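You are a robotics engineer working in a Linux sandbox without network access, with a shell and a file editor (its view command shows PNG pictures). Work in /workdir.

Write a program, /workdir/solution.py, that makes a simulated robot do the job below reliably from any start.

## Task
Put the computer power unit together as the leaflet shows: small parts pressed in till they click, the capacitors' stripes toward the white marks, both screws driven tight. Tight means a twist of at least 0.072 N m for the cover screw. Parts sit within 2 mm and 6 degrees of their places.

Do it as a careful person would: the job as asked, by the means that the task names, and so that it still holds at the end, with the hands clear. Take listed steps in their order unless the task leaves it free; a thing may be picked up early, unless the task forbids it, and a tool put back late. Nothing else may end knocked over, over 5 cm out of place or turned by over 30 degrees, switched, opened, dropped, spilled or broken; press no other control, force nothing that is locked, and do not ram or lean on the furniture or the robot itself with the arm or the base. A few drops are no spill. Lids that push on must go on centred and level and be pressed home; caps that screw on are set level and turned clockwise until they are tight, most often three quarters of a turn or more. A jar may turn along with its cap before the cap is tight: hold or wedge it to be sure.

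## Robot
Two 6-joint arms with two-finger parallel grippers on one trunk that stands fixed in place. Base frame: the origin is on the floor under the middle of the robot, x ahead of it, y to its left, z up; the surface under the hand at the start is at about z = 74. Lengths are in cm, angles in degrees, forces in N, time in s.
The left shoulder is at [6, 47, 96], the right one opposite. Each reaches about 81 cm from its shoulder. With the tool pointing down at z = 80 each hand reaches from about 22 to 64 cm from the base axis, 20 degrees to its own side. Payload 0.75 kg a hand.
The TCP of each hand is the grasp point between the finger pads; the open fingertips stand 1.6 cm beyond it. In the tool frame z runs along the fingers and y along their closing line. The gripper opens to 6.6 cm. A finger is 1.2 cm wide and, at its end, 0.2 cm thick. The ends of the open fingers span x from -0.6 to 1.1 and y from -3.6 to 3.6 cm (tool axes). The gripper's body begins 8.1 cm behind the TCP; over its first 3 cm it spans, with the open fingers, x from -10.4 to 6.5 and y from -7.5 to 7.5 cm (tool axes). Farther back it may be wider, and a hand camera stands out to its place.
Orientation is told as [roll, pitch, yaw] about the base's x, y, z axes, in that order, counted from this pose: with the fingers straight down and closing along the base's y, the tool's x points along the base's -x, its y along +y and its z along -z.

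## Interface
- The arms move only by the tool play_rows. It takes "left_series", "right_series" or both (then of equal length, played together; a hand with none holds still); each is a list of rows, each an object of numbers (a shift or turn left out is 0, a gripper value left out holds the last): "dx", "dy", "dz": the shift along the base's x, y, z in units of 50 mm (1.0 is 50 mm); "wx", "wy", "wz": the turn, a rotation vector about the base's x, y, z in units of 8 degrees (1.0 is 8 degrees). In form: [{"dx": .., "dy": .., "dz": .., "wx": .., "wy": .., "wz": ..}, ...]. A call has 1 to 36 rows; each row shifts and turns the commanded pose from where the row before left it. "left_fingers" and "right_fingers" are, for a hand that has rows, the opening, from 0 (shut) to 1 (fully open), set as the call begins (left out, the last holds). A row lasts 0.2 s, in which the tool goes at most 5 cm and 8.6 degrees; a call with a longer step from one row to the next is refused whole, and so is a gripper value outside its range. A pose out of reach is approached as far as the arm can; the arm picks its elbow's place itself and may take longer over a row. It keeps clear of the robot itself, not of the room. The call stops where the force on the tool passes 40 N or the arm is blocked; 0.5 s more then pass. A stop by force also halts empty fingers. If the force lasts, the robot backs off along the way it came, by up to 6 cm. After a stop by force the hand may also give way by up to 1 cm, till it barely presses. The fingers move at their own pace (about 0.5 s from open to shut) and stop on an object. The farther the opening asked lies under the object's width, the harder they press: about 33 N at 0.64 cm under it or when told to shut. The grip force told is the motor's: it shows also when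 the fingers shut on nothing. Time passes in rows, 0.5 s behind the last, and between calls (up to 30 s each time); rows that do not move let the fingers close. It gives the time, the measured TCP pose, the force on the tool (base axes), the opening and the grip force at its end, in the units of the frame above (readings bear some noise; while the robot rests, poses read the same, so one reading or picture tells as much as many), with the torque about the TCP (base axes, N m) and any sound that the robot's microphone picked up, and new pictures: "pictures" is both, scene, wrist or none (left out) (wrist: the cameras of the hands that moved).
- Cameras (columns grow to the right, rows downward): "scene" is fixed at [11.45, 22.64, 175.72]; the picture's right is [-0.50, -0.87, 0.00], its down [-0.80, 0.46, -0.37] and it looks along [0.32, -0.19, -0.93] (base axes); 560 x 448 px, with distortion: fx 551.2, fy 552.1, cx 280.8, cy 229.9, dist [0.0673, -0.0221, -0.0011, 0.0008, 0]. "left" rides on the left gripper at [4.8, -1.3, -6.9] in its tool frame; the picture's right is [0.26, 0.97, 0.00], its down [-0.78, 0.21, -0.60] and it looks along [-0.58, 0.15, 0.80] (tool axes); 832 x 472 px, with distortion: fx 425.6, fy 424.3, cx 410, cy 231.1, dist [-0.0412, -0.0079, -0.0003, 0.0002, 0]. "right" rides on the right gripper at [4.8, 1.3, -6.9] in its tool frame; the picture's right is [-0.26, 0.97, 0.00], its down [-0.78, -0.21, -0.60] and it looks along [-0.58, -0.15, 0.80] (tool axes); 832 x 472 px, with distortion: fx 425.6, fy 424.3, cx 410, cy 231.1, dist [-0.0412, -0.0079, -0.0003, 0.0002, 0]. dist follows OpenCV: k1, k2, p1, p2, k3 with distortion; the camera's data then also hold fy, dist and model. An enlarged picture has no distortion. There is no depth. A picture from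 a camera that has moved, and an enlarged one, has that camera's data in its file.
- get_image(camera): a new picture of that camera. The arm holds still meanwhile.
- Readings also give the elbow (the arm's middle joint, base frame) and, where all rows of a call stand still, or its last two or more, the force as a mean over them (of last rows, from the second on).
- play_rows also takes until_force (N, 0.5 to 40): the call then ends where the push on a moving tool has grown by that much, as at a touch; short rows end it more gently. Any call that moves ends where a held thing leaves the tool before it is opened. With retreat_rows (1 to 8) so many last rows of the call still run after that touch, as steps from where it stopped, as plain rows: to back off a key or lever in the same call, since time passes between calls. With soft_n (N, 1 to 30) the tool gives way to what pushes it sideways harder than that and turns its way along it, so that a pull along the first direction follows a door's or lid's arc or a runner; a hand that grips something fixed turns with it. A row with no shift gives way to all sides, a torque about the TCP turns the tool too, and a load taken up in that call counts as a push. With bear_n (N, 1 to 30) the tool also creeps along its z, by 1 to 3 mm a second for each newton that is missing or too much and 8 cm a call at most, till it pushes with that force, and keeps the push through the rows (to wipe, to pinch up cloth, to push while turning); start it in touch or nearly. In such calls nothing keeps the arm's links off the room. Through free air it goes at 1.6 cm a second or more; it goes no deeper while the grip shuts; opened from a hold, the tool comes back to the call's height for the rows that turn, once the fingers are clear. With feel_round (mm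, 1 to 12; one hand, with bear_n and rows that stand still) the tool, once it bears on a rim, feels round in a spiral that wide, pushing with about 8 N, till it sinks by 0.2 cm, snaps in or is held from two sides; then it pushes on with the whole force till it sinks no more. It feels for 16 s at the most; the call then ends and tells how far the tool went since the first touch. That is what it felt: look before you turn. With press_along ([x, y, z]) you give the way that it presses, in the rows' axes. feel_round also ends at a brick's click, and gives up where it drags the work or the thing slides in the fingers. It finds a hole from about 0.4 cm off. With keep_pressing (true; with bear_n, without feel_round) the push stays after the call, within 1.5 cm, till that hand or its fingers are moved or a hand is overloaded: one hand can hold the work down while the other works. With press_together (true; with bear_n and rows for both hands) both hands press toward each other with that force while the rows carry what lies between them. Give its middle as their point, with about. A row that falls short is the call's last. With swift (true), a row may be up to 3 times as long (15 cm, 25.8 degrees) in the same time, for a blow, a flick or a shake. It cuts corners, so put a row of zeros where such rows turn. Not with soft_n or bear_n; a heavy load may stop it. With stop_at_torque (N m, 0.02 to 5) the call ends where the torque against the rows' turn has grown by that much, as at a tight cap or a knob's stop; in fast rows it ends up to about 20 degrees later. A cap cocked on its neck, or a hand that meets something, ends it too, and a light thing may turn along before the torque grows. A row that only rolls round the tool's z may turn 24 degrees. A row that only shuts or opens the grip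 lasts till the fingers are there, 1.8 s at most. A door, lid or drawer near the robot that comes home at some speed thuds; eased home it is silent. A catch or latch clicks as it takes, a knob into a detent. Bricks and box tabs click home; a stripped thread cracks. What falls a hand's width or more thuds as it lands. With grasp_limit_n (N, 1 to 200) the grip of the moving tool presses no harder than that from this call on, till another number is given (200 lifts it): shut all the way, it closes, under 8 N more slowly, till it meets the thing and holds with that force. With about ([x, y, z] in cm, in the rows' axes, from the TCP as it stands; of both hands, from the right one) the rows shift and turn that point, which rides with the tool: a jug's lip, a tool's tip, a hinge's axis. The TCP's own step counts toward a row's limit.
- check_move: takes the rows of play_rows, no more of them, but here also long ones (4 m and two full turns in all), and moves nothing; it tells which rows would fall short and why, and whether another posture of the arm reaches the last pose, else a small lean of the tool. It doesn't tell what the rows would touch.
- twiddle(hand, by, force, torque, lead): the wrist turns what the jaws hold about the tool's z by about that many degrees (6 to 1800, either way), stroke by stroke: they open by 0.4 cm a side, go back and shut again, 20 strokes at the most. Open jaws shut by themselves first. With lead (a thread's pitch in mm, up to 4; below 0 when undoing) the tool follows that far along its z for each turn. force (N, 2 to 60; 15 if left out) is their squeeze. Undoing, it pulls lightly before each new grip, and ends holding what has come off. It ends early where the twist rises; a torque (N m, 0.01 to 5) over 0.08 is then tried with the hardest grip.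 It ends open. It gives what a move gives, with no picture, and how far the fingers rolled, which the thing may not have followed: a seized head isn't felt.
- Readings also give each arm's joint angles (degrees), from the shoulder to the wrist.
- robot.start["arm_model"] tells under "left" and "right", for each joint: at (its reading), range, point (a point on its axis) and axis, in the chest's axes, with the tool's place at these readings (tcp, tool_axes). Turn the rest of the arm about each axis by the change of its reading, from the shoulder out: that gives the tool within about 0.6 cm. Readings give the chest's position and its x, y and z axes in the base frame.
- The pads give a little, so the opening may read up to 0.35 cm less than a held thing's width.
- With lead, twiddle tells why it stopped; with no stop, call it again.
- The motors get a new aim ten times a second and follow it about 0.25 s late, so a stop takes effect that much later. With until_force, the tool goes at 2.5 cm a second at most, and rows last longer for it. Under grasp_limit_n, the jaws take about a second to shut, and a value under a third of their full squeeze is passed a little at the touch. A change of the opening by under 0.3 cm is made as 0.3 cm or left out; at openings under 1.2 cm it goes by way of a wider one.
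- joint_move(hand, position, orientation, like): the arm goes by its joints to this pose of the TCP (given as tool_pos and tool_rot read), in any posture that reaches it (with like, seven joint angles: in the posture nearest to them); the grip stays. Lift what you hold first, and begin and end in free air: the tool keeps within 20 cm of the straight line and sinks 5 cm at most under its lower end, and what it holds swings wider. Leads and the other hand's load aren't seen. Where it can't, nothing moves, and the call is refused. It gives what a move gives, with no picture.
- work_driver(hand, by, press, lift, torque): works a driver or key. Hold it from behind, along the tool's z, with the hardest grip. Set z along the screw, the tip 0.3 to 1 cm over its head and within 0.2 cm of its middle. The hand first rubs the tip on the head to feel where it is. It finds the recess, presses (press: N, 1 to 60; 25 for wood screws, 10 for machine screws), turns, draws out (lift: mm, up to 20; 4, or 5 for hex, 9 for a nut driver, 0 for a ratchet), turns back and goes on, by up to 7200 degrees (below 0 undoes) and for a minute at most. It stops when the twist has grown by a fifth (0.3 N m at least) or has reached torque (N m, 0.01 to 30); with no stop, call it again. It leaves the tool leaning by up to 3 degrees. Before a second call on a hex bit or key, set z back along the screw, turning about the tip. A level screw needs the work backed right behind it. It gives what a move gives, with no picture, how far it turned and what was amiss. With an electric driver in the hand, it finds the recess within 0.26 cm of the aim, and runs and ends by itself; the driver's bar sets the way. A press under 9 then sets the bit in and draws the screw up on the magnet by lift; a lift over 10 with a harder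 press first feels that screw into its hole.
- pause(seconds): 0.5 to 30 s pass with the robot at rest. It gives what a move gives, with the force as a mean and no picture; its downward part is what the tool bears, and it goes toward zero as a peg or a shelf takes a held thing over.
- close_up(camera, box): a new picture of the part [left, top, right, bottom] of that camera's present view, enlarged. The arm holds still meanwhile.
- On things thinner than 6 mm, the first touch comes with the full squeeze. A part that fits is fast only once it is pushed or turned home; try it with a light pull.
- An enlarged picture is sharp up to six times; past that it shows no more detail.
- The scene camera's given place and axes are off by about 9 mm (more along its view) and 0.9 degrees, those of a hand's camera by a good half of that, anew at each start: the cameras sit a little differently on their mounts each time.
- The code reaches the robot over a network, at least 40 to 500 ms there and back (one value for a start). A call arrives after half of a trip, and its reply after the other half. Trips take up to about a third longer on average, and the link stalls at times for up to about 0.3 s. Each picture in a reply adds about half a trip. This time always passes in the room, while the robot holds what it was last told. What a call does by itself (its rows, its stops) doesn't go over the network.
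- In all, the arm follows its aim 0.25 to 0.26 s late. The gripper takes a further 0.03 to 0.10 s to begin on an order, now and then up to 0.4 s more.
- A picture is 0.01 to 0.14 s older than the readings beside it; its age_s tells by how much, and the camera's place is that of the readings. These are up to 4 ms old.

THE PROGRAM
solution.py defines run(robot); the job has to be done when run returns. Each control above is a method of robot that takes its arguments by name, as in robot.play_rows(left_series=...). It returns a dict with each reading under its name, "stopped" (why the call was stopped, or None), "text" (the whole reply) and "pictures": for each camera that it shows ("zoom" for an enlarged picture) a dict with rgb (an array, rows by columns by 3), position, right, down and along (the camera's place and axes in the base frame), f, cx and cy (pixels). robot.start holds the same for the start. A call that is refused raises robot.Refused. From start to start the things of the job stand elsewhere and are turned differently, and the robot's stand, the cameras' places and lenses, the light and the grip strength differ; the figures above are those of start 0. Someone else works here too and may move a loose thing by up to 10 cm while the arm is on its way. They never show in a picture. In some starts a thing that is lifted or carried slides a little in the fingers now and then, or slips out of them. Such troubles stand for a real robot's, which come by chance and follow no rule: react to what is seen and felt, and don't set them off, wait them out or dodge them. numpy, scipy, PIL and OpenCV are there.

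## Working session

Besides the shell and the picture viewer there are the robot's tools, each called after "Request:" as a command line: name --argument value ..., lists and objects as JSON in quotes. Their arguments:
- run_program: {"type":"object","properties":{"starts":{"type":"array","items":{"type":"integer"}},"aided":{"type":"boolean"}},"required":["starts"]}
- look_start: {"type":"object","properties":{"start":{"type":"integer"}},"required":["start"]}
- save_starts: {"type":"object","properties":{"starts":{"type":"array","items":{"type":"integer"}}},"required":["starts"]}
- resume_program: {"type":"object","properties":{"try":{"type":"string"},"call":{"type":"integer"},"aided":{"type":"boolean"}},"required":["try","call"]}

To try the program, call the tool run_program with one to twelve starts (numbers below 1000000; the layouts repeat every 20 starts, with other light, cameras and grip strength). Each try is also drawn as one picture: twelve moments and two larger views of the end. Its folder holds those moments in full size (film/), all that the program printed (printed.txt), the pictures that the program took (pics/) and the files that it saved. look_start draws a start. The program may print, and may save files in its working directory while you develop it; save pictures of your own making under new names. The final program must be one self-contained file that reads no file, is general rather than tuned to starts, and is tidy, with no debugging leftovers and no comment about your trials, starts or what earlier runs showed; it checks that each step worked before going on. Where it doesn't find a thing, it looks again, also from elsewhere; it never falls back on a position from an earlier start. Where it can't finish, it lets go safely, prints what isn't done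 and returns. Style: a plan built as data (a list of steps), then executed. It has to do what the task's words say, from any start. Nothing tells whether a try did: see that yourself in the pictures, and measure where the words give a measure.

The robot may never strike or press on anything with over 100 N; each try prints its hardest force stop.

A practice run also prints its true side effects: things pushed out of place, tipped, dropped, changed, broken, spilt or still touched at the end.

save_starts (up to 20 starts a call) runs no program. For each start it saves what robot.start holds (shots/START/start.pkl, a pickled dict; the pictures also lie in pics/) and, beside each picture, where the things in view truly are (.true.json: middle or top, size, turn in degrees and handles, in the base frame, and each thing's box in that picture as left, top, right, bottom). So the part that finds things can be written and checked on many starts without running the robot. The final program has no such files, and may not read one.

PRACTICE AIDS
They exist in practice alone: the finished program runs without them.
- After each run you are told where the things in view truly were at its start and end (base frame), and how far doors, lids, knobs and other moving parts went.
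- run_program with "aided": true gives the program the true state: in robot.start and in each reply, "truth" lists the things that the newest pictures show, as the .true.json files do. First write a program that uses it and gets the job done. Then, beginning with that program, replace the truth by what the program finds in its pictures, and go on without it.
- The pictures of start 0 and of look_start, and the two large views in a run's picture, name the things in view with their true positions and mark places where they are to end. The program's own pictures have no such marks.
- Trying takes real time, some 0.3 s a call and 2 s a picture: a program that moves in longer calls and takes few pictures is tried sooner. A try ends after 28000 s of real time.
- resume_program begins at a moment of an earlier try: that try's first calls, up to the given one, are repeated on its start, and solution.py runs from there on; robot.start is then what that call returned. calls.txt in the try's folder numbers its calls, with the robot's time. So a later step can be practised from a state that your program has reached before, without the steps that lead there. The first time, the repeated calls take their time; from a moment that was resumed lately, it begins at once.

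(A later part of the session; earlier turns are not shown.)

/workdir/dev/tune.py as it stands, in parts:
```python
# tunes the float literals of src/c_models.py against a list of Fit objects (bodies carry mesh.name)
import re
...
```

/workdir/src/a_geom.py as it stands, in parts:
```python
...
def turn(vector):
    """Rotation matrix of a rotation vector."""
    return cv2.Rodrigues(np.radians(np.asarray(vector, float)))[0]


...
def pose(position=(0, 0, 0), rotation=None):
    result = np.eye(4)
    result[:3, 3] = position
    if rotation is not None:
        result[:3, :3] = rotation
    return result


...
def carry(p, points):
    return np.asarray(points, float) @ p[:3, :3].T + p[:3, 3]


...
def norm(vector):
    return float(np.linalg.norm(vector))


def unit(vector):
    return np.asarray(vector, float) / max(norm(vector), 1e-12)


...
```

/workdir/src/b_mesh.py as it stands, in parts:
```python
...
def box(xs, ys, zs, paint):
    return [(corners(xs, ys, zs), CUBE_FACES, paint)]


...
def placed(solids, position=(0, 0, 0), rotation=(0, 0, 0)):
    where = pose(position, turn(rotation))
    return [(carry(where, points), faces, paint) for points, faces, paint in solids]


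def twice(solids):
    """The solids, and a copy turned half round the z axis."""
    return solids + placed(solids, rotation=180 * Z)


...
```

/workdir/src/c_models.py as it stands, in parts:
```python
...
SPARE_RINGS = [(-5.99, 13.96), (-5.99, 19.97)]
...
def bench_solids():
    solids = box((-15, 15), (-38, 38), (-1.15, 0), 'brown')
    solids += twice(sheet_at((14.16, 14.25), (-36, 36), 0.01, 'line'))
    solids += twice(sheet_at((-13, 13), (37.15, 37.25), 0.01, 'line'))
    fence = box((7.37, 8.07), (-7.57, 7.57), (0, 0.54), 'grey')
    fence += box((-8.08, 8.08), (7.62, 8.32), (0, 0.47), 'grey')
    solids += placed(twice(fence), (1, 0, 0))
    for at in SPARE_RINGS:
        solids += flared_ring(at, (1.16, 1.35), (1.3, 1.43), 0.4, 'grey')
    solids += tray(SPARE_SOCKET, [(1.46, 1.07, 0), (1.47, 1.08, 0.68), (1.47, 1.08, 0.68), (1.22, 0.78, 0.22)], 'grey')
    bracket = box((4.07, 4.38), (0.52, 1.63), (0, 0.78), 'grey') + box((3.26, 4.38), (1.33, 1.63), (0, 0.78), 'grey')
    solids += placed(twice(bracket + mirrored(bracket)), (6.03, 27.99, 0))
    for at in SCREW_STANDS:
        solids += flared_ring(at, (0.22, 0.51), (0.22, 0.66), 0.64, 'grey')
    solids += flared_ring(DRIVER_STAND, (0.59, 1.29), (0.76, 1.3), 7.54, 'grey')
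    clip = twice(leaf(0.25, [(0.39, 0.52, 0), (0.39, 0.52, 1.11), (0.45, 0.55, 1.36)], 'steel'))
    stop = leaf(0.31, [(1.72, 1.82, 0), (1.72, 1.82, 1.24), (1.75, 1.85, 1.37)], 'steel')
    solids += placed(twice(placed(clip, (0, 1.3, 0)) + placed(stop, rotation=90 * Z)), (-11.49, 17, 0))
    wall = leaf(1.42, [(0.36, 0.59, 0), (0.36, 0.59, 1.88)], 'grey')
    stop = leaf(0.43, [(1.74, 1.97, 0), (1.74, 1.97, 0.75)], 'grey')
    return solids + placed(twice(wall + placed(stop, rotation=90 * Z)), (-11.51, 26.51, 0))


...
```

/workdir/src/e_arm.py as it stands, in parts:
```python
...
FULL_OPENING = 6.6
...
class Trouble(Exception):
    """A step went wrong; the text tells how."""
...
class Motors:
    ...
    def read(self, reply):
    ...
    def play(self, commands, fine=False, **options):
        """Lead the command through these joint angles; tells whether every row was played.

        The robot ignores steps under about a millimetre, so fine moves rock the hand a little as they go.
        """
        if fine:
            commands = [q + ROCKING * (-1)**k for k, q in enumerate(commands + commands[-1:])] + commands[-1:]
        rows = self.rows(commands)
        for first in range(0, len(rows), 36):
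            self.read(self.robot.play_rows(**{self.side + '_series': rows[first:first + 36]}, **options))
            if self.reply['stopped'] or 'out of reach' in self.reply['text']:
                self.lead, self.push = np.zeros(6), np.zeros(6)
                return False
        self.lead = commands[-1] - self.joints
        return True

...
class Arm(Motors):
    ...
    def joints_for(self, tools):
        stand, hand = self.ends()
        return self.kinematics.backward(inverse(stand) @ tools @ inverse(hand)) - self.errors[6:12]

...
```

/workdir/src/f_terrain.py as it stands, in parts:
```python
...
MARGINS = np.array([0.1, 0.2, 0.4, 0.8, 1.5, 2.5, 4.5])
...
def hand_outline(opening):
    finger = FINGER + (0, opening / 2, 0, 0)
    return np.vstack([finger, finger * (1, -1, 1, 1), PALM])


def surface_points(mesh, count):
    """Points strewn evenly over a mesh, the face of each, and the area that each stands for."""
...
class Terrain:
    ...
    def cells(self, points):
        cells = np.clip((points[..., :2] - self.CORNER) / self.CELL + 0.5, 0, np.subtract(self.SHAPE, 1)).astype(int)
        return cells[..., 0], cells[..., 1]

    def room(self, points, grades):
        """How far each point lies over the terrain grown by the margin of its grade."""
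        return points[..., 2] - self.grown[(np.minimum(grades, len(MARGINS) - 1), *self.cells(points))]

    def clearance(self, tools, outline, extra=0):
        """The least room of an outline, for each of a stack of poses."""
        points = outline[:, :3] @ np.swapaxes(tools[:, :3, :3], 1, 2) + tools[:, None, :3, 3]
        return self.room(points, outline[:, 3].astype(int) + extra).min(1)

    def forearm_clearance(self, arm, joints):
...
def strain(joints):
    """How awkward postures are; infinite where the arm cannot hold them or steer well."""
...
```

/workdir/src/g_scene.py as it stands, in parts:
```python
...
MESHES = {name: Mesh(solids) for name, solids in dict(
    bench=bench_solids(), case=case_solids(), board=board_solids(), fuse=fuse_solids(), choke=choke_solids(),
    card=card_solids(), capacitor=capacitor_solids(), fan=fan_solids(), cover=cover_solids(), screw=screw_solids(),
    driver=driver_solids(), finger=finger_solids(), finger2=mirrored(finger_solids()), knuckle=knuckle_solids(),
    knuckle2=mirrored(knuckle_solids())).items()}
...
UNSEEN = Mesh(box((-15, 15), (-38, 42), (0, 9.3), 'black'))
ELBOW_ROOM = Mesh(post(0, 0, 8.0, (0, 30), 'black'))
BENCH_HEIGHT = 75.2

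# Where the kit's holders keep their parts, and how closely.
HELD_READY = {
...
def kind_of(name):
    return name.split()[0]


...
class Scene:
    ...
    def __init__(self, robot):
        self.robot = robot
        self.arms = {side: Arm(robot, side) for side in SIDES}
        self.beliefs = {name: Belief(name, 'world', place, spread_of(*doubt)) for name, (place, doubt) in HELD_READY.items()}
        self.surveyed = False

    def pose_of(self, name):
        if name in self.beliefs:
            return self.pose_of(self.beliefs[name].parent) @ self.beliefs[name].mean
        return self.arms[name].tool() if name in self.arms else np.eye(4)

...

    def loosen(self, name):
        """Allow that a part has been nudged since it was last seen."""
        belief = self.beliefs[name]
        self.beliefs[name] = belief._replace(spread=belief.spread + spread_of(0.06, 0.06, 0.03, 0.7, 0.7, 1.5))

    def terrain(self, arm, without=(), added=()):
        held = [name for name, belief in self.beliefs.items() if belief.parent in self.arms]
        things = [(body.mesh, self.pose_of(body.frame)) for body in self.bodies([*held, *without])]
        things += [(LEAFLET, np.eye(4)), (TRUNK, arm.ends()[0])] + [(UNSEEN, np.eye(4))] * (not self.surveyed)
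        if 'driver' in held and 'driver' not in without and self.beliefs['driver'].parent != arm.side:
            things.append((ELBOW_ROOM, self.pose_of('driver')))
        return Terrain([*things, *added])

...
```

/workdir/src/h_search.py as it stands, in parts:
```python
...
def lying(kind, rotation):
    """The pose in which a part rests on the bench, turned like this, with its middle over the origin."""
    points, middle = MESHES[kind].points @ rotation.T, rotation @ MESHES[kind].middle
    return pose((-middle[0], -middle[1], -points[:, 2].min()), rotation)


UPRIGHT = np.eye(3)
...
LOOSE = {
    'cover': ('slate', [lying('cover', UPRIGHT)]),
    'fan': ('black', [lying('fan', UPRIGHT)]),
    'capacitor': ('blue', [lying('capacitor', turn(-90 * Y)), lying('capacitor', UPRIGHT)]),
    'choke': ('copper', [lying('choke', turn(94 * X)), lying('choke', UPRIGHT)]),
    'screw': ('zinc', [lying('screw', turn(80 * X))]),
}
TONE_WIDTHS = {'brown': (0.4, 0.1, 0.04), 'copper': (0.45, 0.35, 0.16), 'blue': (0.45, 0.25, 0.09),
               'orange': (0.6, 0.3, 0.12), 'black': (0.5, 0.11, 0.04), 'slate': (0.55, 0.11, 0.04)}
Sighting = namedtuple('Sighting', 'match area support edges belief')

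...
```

View /workdir/v/a.png

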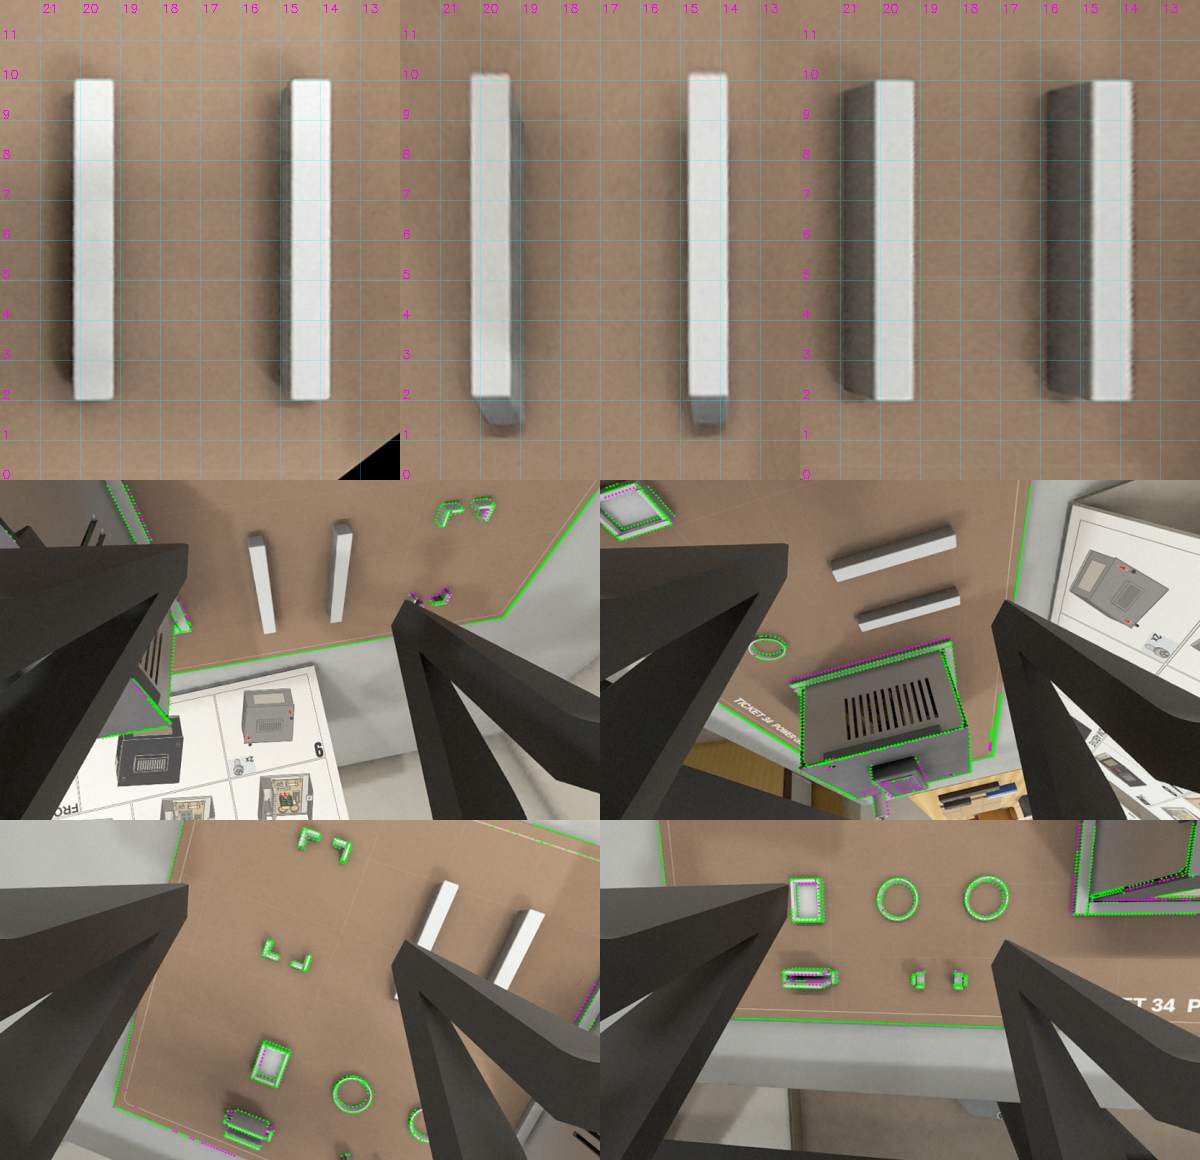

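```bash
cd /workdir && cp -r src src_ctx6 && python3 - <<'EOF'
import re
def sub(f,a,b,n=1):
    t=open(f).read(); assert t.count(a)>=1,(f,a); open(f,'w').write(t.replace(a,b) if n==0 else t.replace(a,b,n))
sub('src/c_models.py',"    for at in SPARE_RINGS:\n","    solids += placed(twice(box((-4, 4), (2.24, 3.21), (0, 1.12), 'grey')), (6, 16.97, 0))\n    for at in SPARE_RINGS:\n")
sub('src/e_arm.py','''        if fine:
''','''        if not np.isfinite(commands).all():
            raise Trouble(f'the {self.side} hand cannot reach that far')
        if fine:
''')
sub('src/g_scene.py','''        self.surveyed = False

''','''        self.last_seen = {}

''')
sub('src/g_scene.py','''    def loosen(self, name):''','''    def forget(self, name):
        self.last_seen[name] = self.pose_of(name)
        del self.beliefs[name]

    def loosen(self, name):''')
sub('src/g_scene.py',"[(UNSEEN, np.eye(4))] * (not self.surveyed)","[(UNSEEN, np.eye(4))] * bool(TALL_PARTS - set(self.beliefs))")
sub('src/g_scene.py',"BENCH_HEIGHT = 75.2\n","BENCH_HEIGHT = 75.2\nTALL_PARTS = {'board', 'fan', 'cover'}\n")
sub('src/h_search.py',"""    'screw': ('zinc', [lying('screw', turn(80 * X))]),
""","""    'screw': ('zinc', [lying('screw', turn(80 * X))]),
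    'board': ('ochre', [lying('board', UPRIGHT)]),
    'fuse': ('ivory', [lying('fuse', UPRIGHT)]),
    'card': ('green', [lying('card', turn(-90 * Y))]),
""")
EOF
sed -n 1,17p src/b_mesh.py
cat > src/i_grasp.py <<'EOF'
# ---------------------------------------------------------------- choosing grasps

# The fingers close on point along one of the axes. Their tips go one of the depths past it, with the
# pads off centre by one of the slides, and they lean about the closing line by up to lean from the way up.
Grip = namedtuple('Grip', 'point axes width depths lean slides up', defaults=((0.0,), Z))
Grasp = namedtuple('Grasp', 'tool point axis width cost')
Move = namedtuple('Move', 'arm grasp target final')

BESIDE_STRIPE = [turn(angle * Z) @ Y for angle in (0, -15, 15, -30, 30, -45, 45)]
GRIPS = {
    'board': [Grip((-0.09, -0.64, 2.9), [X], 2.92, (0.7,), 45)],
    'fuse': [Grip((0, 0, 0), [turn(angle * Y) @ X for angle in (0, -10, 10, -20, 20)], 0.62, (0.45, 0.2), 30)],
    'choke': [Grip((0, 0, 1.95), [X], 2.66, (0.5, 0.25, 0.1), 45), Grip((0, 0, 2.75), [Y], 1.1, (1.05, 0.75, 0.5), 30)],
    'card': [Grip((0, 0, 3.7), [X], 0.52, (0.7, 0.14), 45)],
    'capacitor': [Grip((0, 0, 3.0), BESIDE_STRIPE, 2.14, (0.6, 0.35), 45)],
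    'fan': [Grip((0, 0, 7.5), [Y], 2.52, (0.5, 0.25), 45)],
    'cover': [Grip((0, 0, 8.7), [X], 4.25, (0.65, 0.45), 37.5)],
    'screw': [Grip((0, 0, 1.33), [X], 0.9, (0.3, 0.2), 0, (0.0, -0.3, 0.3))],
}
PAD_MIDDLE, FINGER_END, LEAST_PLAY = 0.3, 1.6, 0.35
FINGERTIP = np.array([PAD_MIDDLE, 0, FINGER_END])
STEEPEST_LEAN, RESTAGING = 60, 2.5


def is_upright(place):
    return place[2, 2] > 0.9


def grips_on(kind, place):
    """The grips on a part that stands, and where it lies on its side those across and along it too."""
    grips, mesh, up = GRIPS[kind], MESHES[kind], place[2, :3]
    if is_upright(place):
        return grips
    ways = ((grips[0].point, unit(np.cross(up, Z))), (mesh.middle, unit(Z - up * up[2])))
    return grips + [grips[0]._replace(point=point, axes=[axis], width=np.ptp(mesh.points @ axis), lean=STEEPEST_LEAN, up=up)
                    for point, axis in ways]


def grasps_of(kind, place):
    """Poses of the tool in a part's own axes."""
    grasps = []
    for grip in grips_on(kind, place):
        for axis, lean, sign in itertools.product(grip.axes, np.arange(-grip.lean, grip.lean + 1, 7.5), (1, -1)):
            side, along = sign * axis, turn(lean * axis) @ unit(axis * (axis @ grip.up) - grip.up)
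            rotation = np.c_[np.cross(side, along), side, along]
            for (rank, depth), slide in itertools.product(enumerate(grip.depths), grip.slides):
                tool = pose(grip.point - rotation @ (FINGERTIP + (slide, 0, -depth)), rotation)
                grasps.append(Grasp(tool, np.array(grip.point), side, grip.width, 0.3 * rank + abs(slide)))
    return grasps


def grasp_costs(arm, terrain, places, grasps, lift, banned=()):
    """How awkward each grasp is for a part at each of these places; infinite where it cannot be."""
    tools = places[:, None] @ np.array([grasp.tool for grasp in grasps])
    leans = np.degrees(np.arccos(np.clip(-tools[..., 2, 2], -1, 1)))
    cost = (leans / 45)**4 + (leans / 60)**2 + (tools[..., 2, 1] / 0.4)**2
    cost[(leans > STEEPEST_LEAN + 5) | (np.abs(tools[..., 2, 1]) > 0.4)] = np.inf
    for side, tool in banned:
        near = (np.abs(tools[..., :3, :3] - tool[:3, :3]).max((-1, -2)) < 0.1) & (np.abs(tools - tool)[..., 3].max(-1) < 1.5)
        cost[near & (side == arm.side)] += 6
    widths = np.array([grasp.width for grasp in grasps]) + np.zeros(cost.shape)
    for width in np.unique(widths):
        rows, columns = np.nonzero(np.isfinite(cost) & (widths == width))
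        for first in range(0, len(rows), 2000):
            mine = rows[first:first + 2000], columns[first:first + 2000]
            cost[mine] += stance_costs(arm, terrain, tools[mine], min(width + 2 * LEAST_PLAY, FULL_OPENING), lift)
    return cost


def stance_costs(arm, terrain, tools, opening, lift):
    """How awkward and how cramped each of a stack of tool poses is, to be held and to be lifted from."""
    joints = arm.joints_for(tools)
    cost = 0.5 * (strain(joints) + strain(arm.joints_for(tools + lift * np.outer(np.r_[Z, 0], (0, 0, 0, 1)))))
    outline = hand_outline(opening)
    fine = np.flatnonzero(np.isfinite(cost))
    cost[fine[terrain.forearm_clearance(arm, joints[fine]) < 0]] = np.inf
    cramped = np.flatnonzero(np.isfinite(cost))
    for extra, penalty in ((2, 0.3), (1, 1.0), (0, 4.0), (-1, np.inf)):
        raised = outline - np.outer(outline[:, 3] == 0, (0, 0, 0.8 * (MARGINS[max(extra, 0)] - MARGINS[0]), 0))
        cramped = cramped[terrain.clearance(tools[cramped], raised, extra) < 0]
        cost[cramped] += penalty
    return cost


def staging_places(kind, terrain, place):
    """Poses in which a part can be set down on free stretches of the bench: as it rests now, or stood up."""
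    rests = [lying(kind, place[:3, :3])] * (not is_upright(place)) + [rest for rest in LOOSE[kind][1] if is_upright(rest)]
    free = cv2.distanceTransform(np.uint8(np.abs(terrain.heights) < 0.05), cv2.DIST_L2, 3) * terrain.CELL
    free, places = np.minimum(cv2.blur(free, (5, 5)), 4.5), []
    points = surface_points(MESHES[kind], 60)[0]
    while True:
        _, room, _, (column, row) = cv2.minMaxLoc(free)
        if room < 1.8:
            return np.array(places).reshape(-1, 4, 4)
        cv2.circle(free, (column, row), 55, 0, -1)
        spot = (*(terrain.CORNER + terrain.CELL * np.array([row, column])), 0)
        for place in [pose(spot, turn(yaw * Z)) @ rest for rest in rests for yaw in range(0, 360, 20)]:
            if terrain.grown[(2, *terrain.cells(carry(place, points)))].max() < 0.8 * MARGINS[2] + 0.05:
                places.append(place)


def plan_move(scene, name, goals, lift, banned):
    """The first move on the cheapest way of a part to one of its goals, set down in between where need be."""
    kind, here, arms = kind_of(name), scene.pose_of(name), list(scene.arms.values())
    grasps = grasps_of(kind, here)
    taking = np.tile([grasp.cost for grasp in grasps], len(arms))

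    def costs(places, height, **changes):
        return np.hstack([grasp_costs(arm, scene.terrain(arm, **changes), places, grasps, height, banned) for arm in arms])

    def onward(place):
        return 0 if is_upright(place) or kind in ('screw', 'card') else np.inf

    start = costs(here[None], 3.0)[0] + taking
    ends = costs(goals, lift, without=[name], added=[(MESHES[kind], goals[0])])
    total = start + ends.min(0) + onward(here)
    best = int(np.argmin(total))
    target, final, least = goals[np.argmin(ends[:, best])], True, total[best]
    if least > start.min() + ends.min() + RESTAGING:
        places = staging_places(kind, scene.terrain(arms[0], without=[name]), here)
        stops = costs(places, 3.0, without=[name]) + 0.01 * np.linalg.norm(places[:, :3, 3] - here[:3, 3], axis=1)[:, None]
        again = stops + taking + RESTAGING
        rest = direct = (again + ends.min(0)).min(1) + [onward(place) for place in places]
        for _ in range(2):
            rest = np.minimum(direct, (again + (stops + rest[:, None]).min(0, initial=np.inf)).min(1))
        ways = start + stops + rest[:, None]
        if ways.min(initial=np.inf) < least:
            stop, best = np.unravel_index(np.argmin(ways), ways.shape)
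            target, final, least = places[stop], False, ways.min()
    if not np.isfinite(least):
        raise Trouble(f'no grasp takes the {name} to its place')
    return Move(arms[best // len(grasps)], grasps[best % len(grasps)], target, final)
EOF
python3 - <<'EOF'
f='/workdir/src/f_terrain.py'; t=open(f).read()
t=t.replace("self.grown[(np.minimum(grades, len(MARGINS) - 1), *self.cells(points))]","self.grown[(np.clip(grades, 0, len(MARGINS) - 1), *self.cells(points))]")
open(f,'w').write(t)
EOF
```

```text
from scipy.spatial import ConvexHull

# ---------------------------------------------------------------- shapes
# A solid is (vertices, triangles, paint). A paint is a colour and whether it
# looks alike in every light, which bare metal does not.

PAINTS = {
    'brown': (100, 79, 66, True), 'grey': (160, 160, 160, True), 'black': (30, 30, 31, True),
    'slate': (62, 62, 66, True), 'ochre': (160, 115, 45, True), 'yellow': (205, 170, 30, True),
    'ivory': (205, 200, 182, True), 'white': (215, 215, 215, True), 'blue': (34, 46, 88, True),
    'green': (40, 95, 50, True), 'orange': (215, 105, 45, True), 'red': (170, 35, 30, True),
    'copper': (145, 114, 42, True), 'line': (135, 115, 98, True), 'table': (140, 140, 138, False),
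    'steel': (150, 150, 150, False), 'brass': (170, 125, 40, False), 'hole': (60, 55, 50, False),
    'silver': (150, 145, 140, False), 'zinc': (112, 108, 104, False), 'label': (125, 122, 115, False),
}
```

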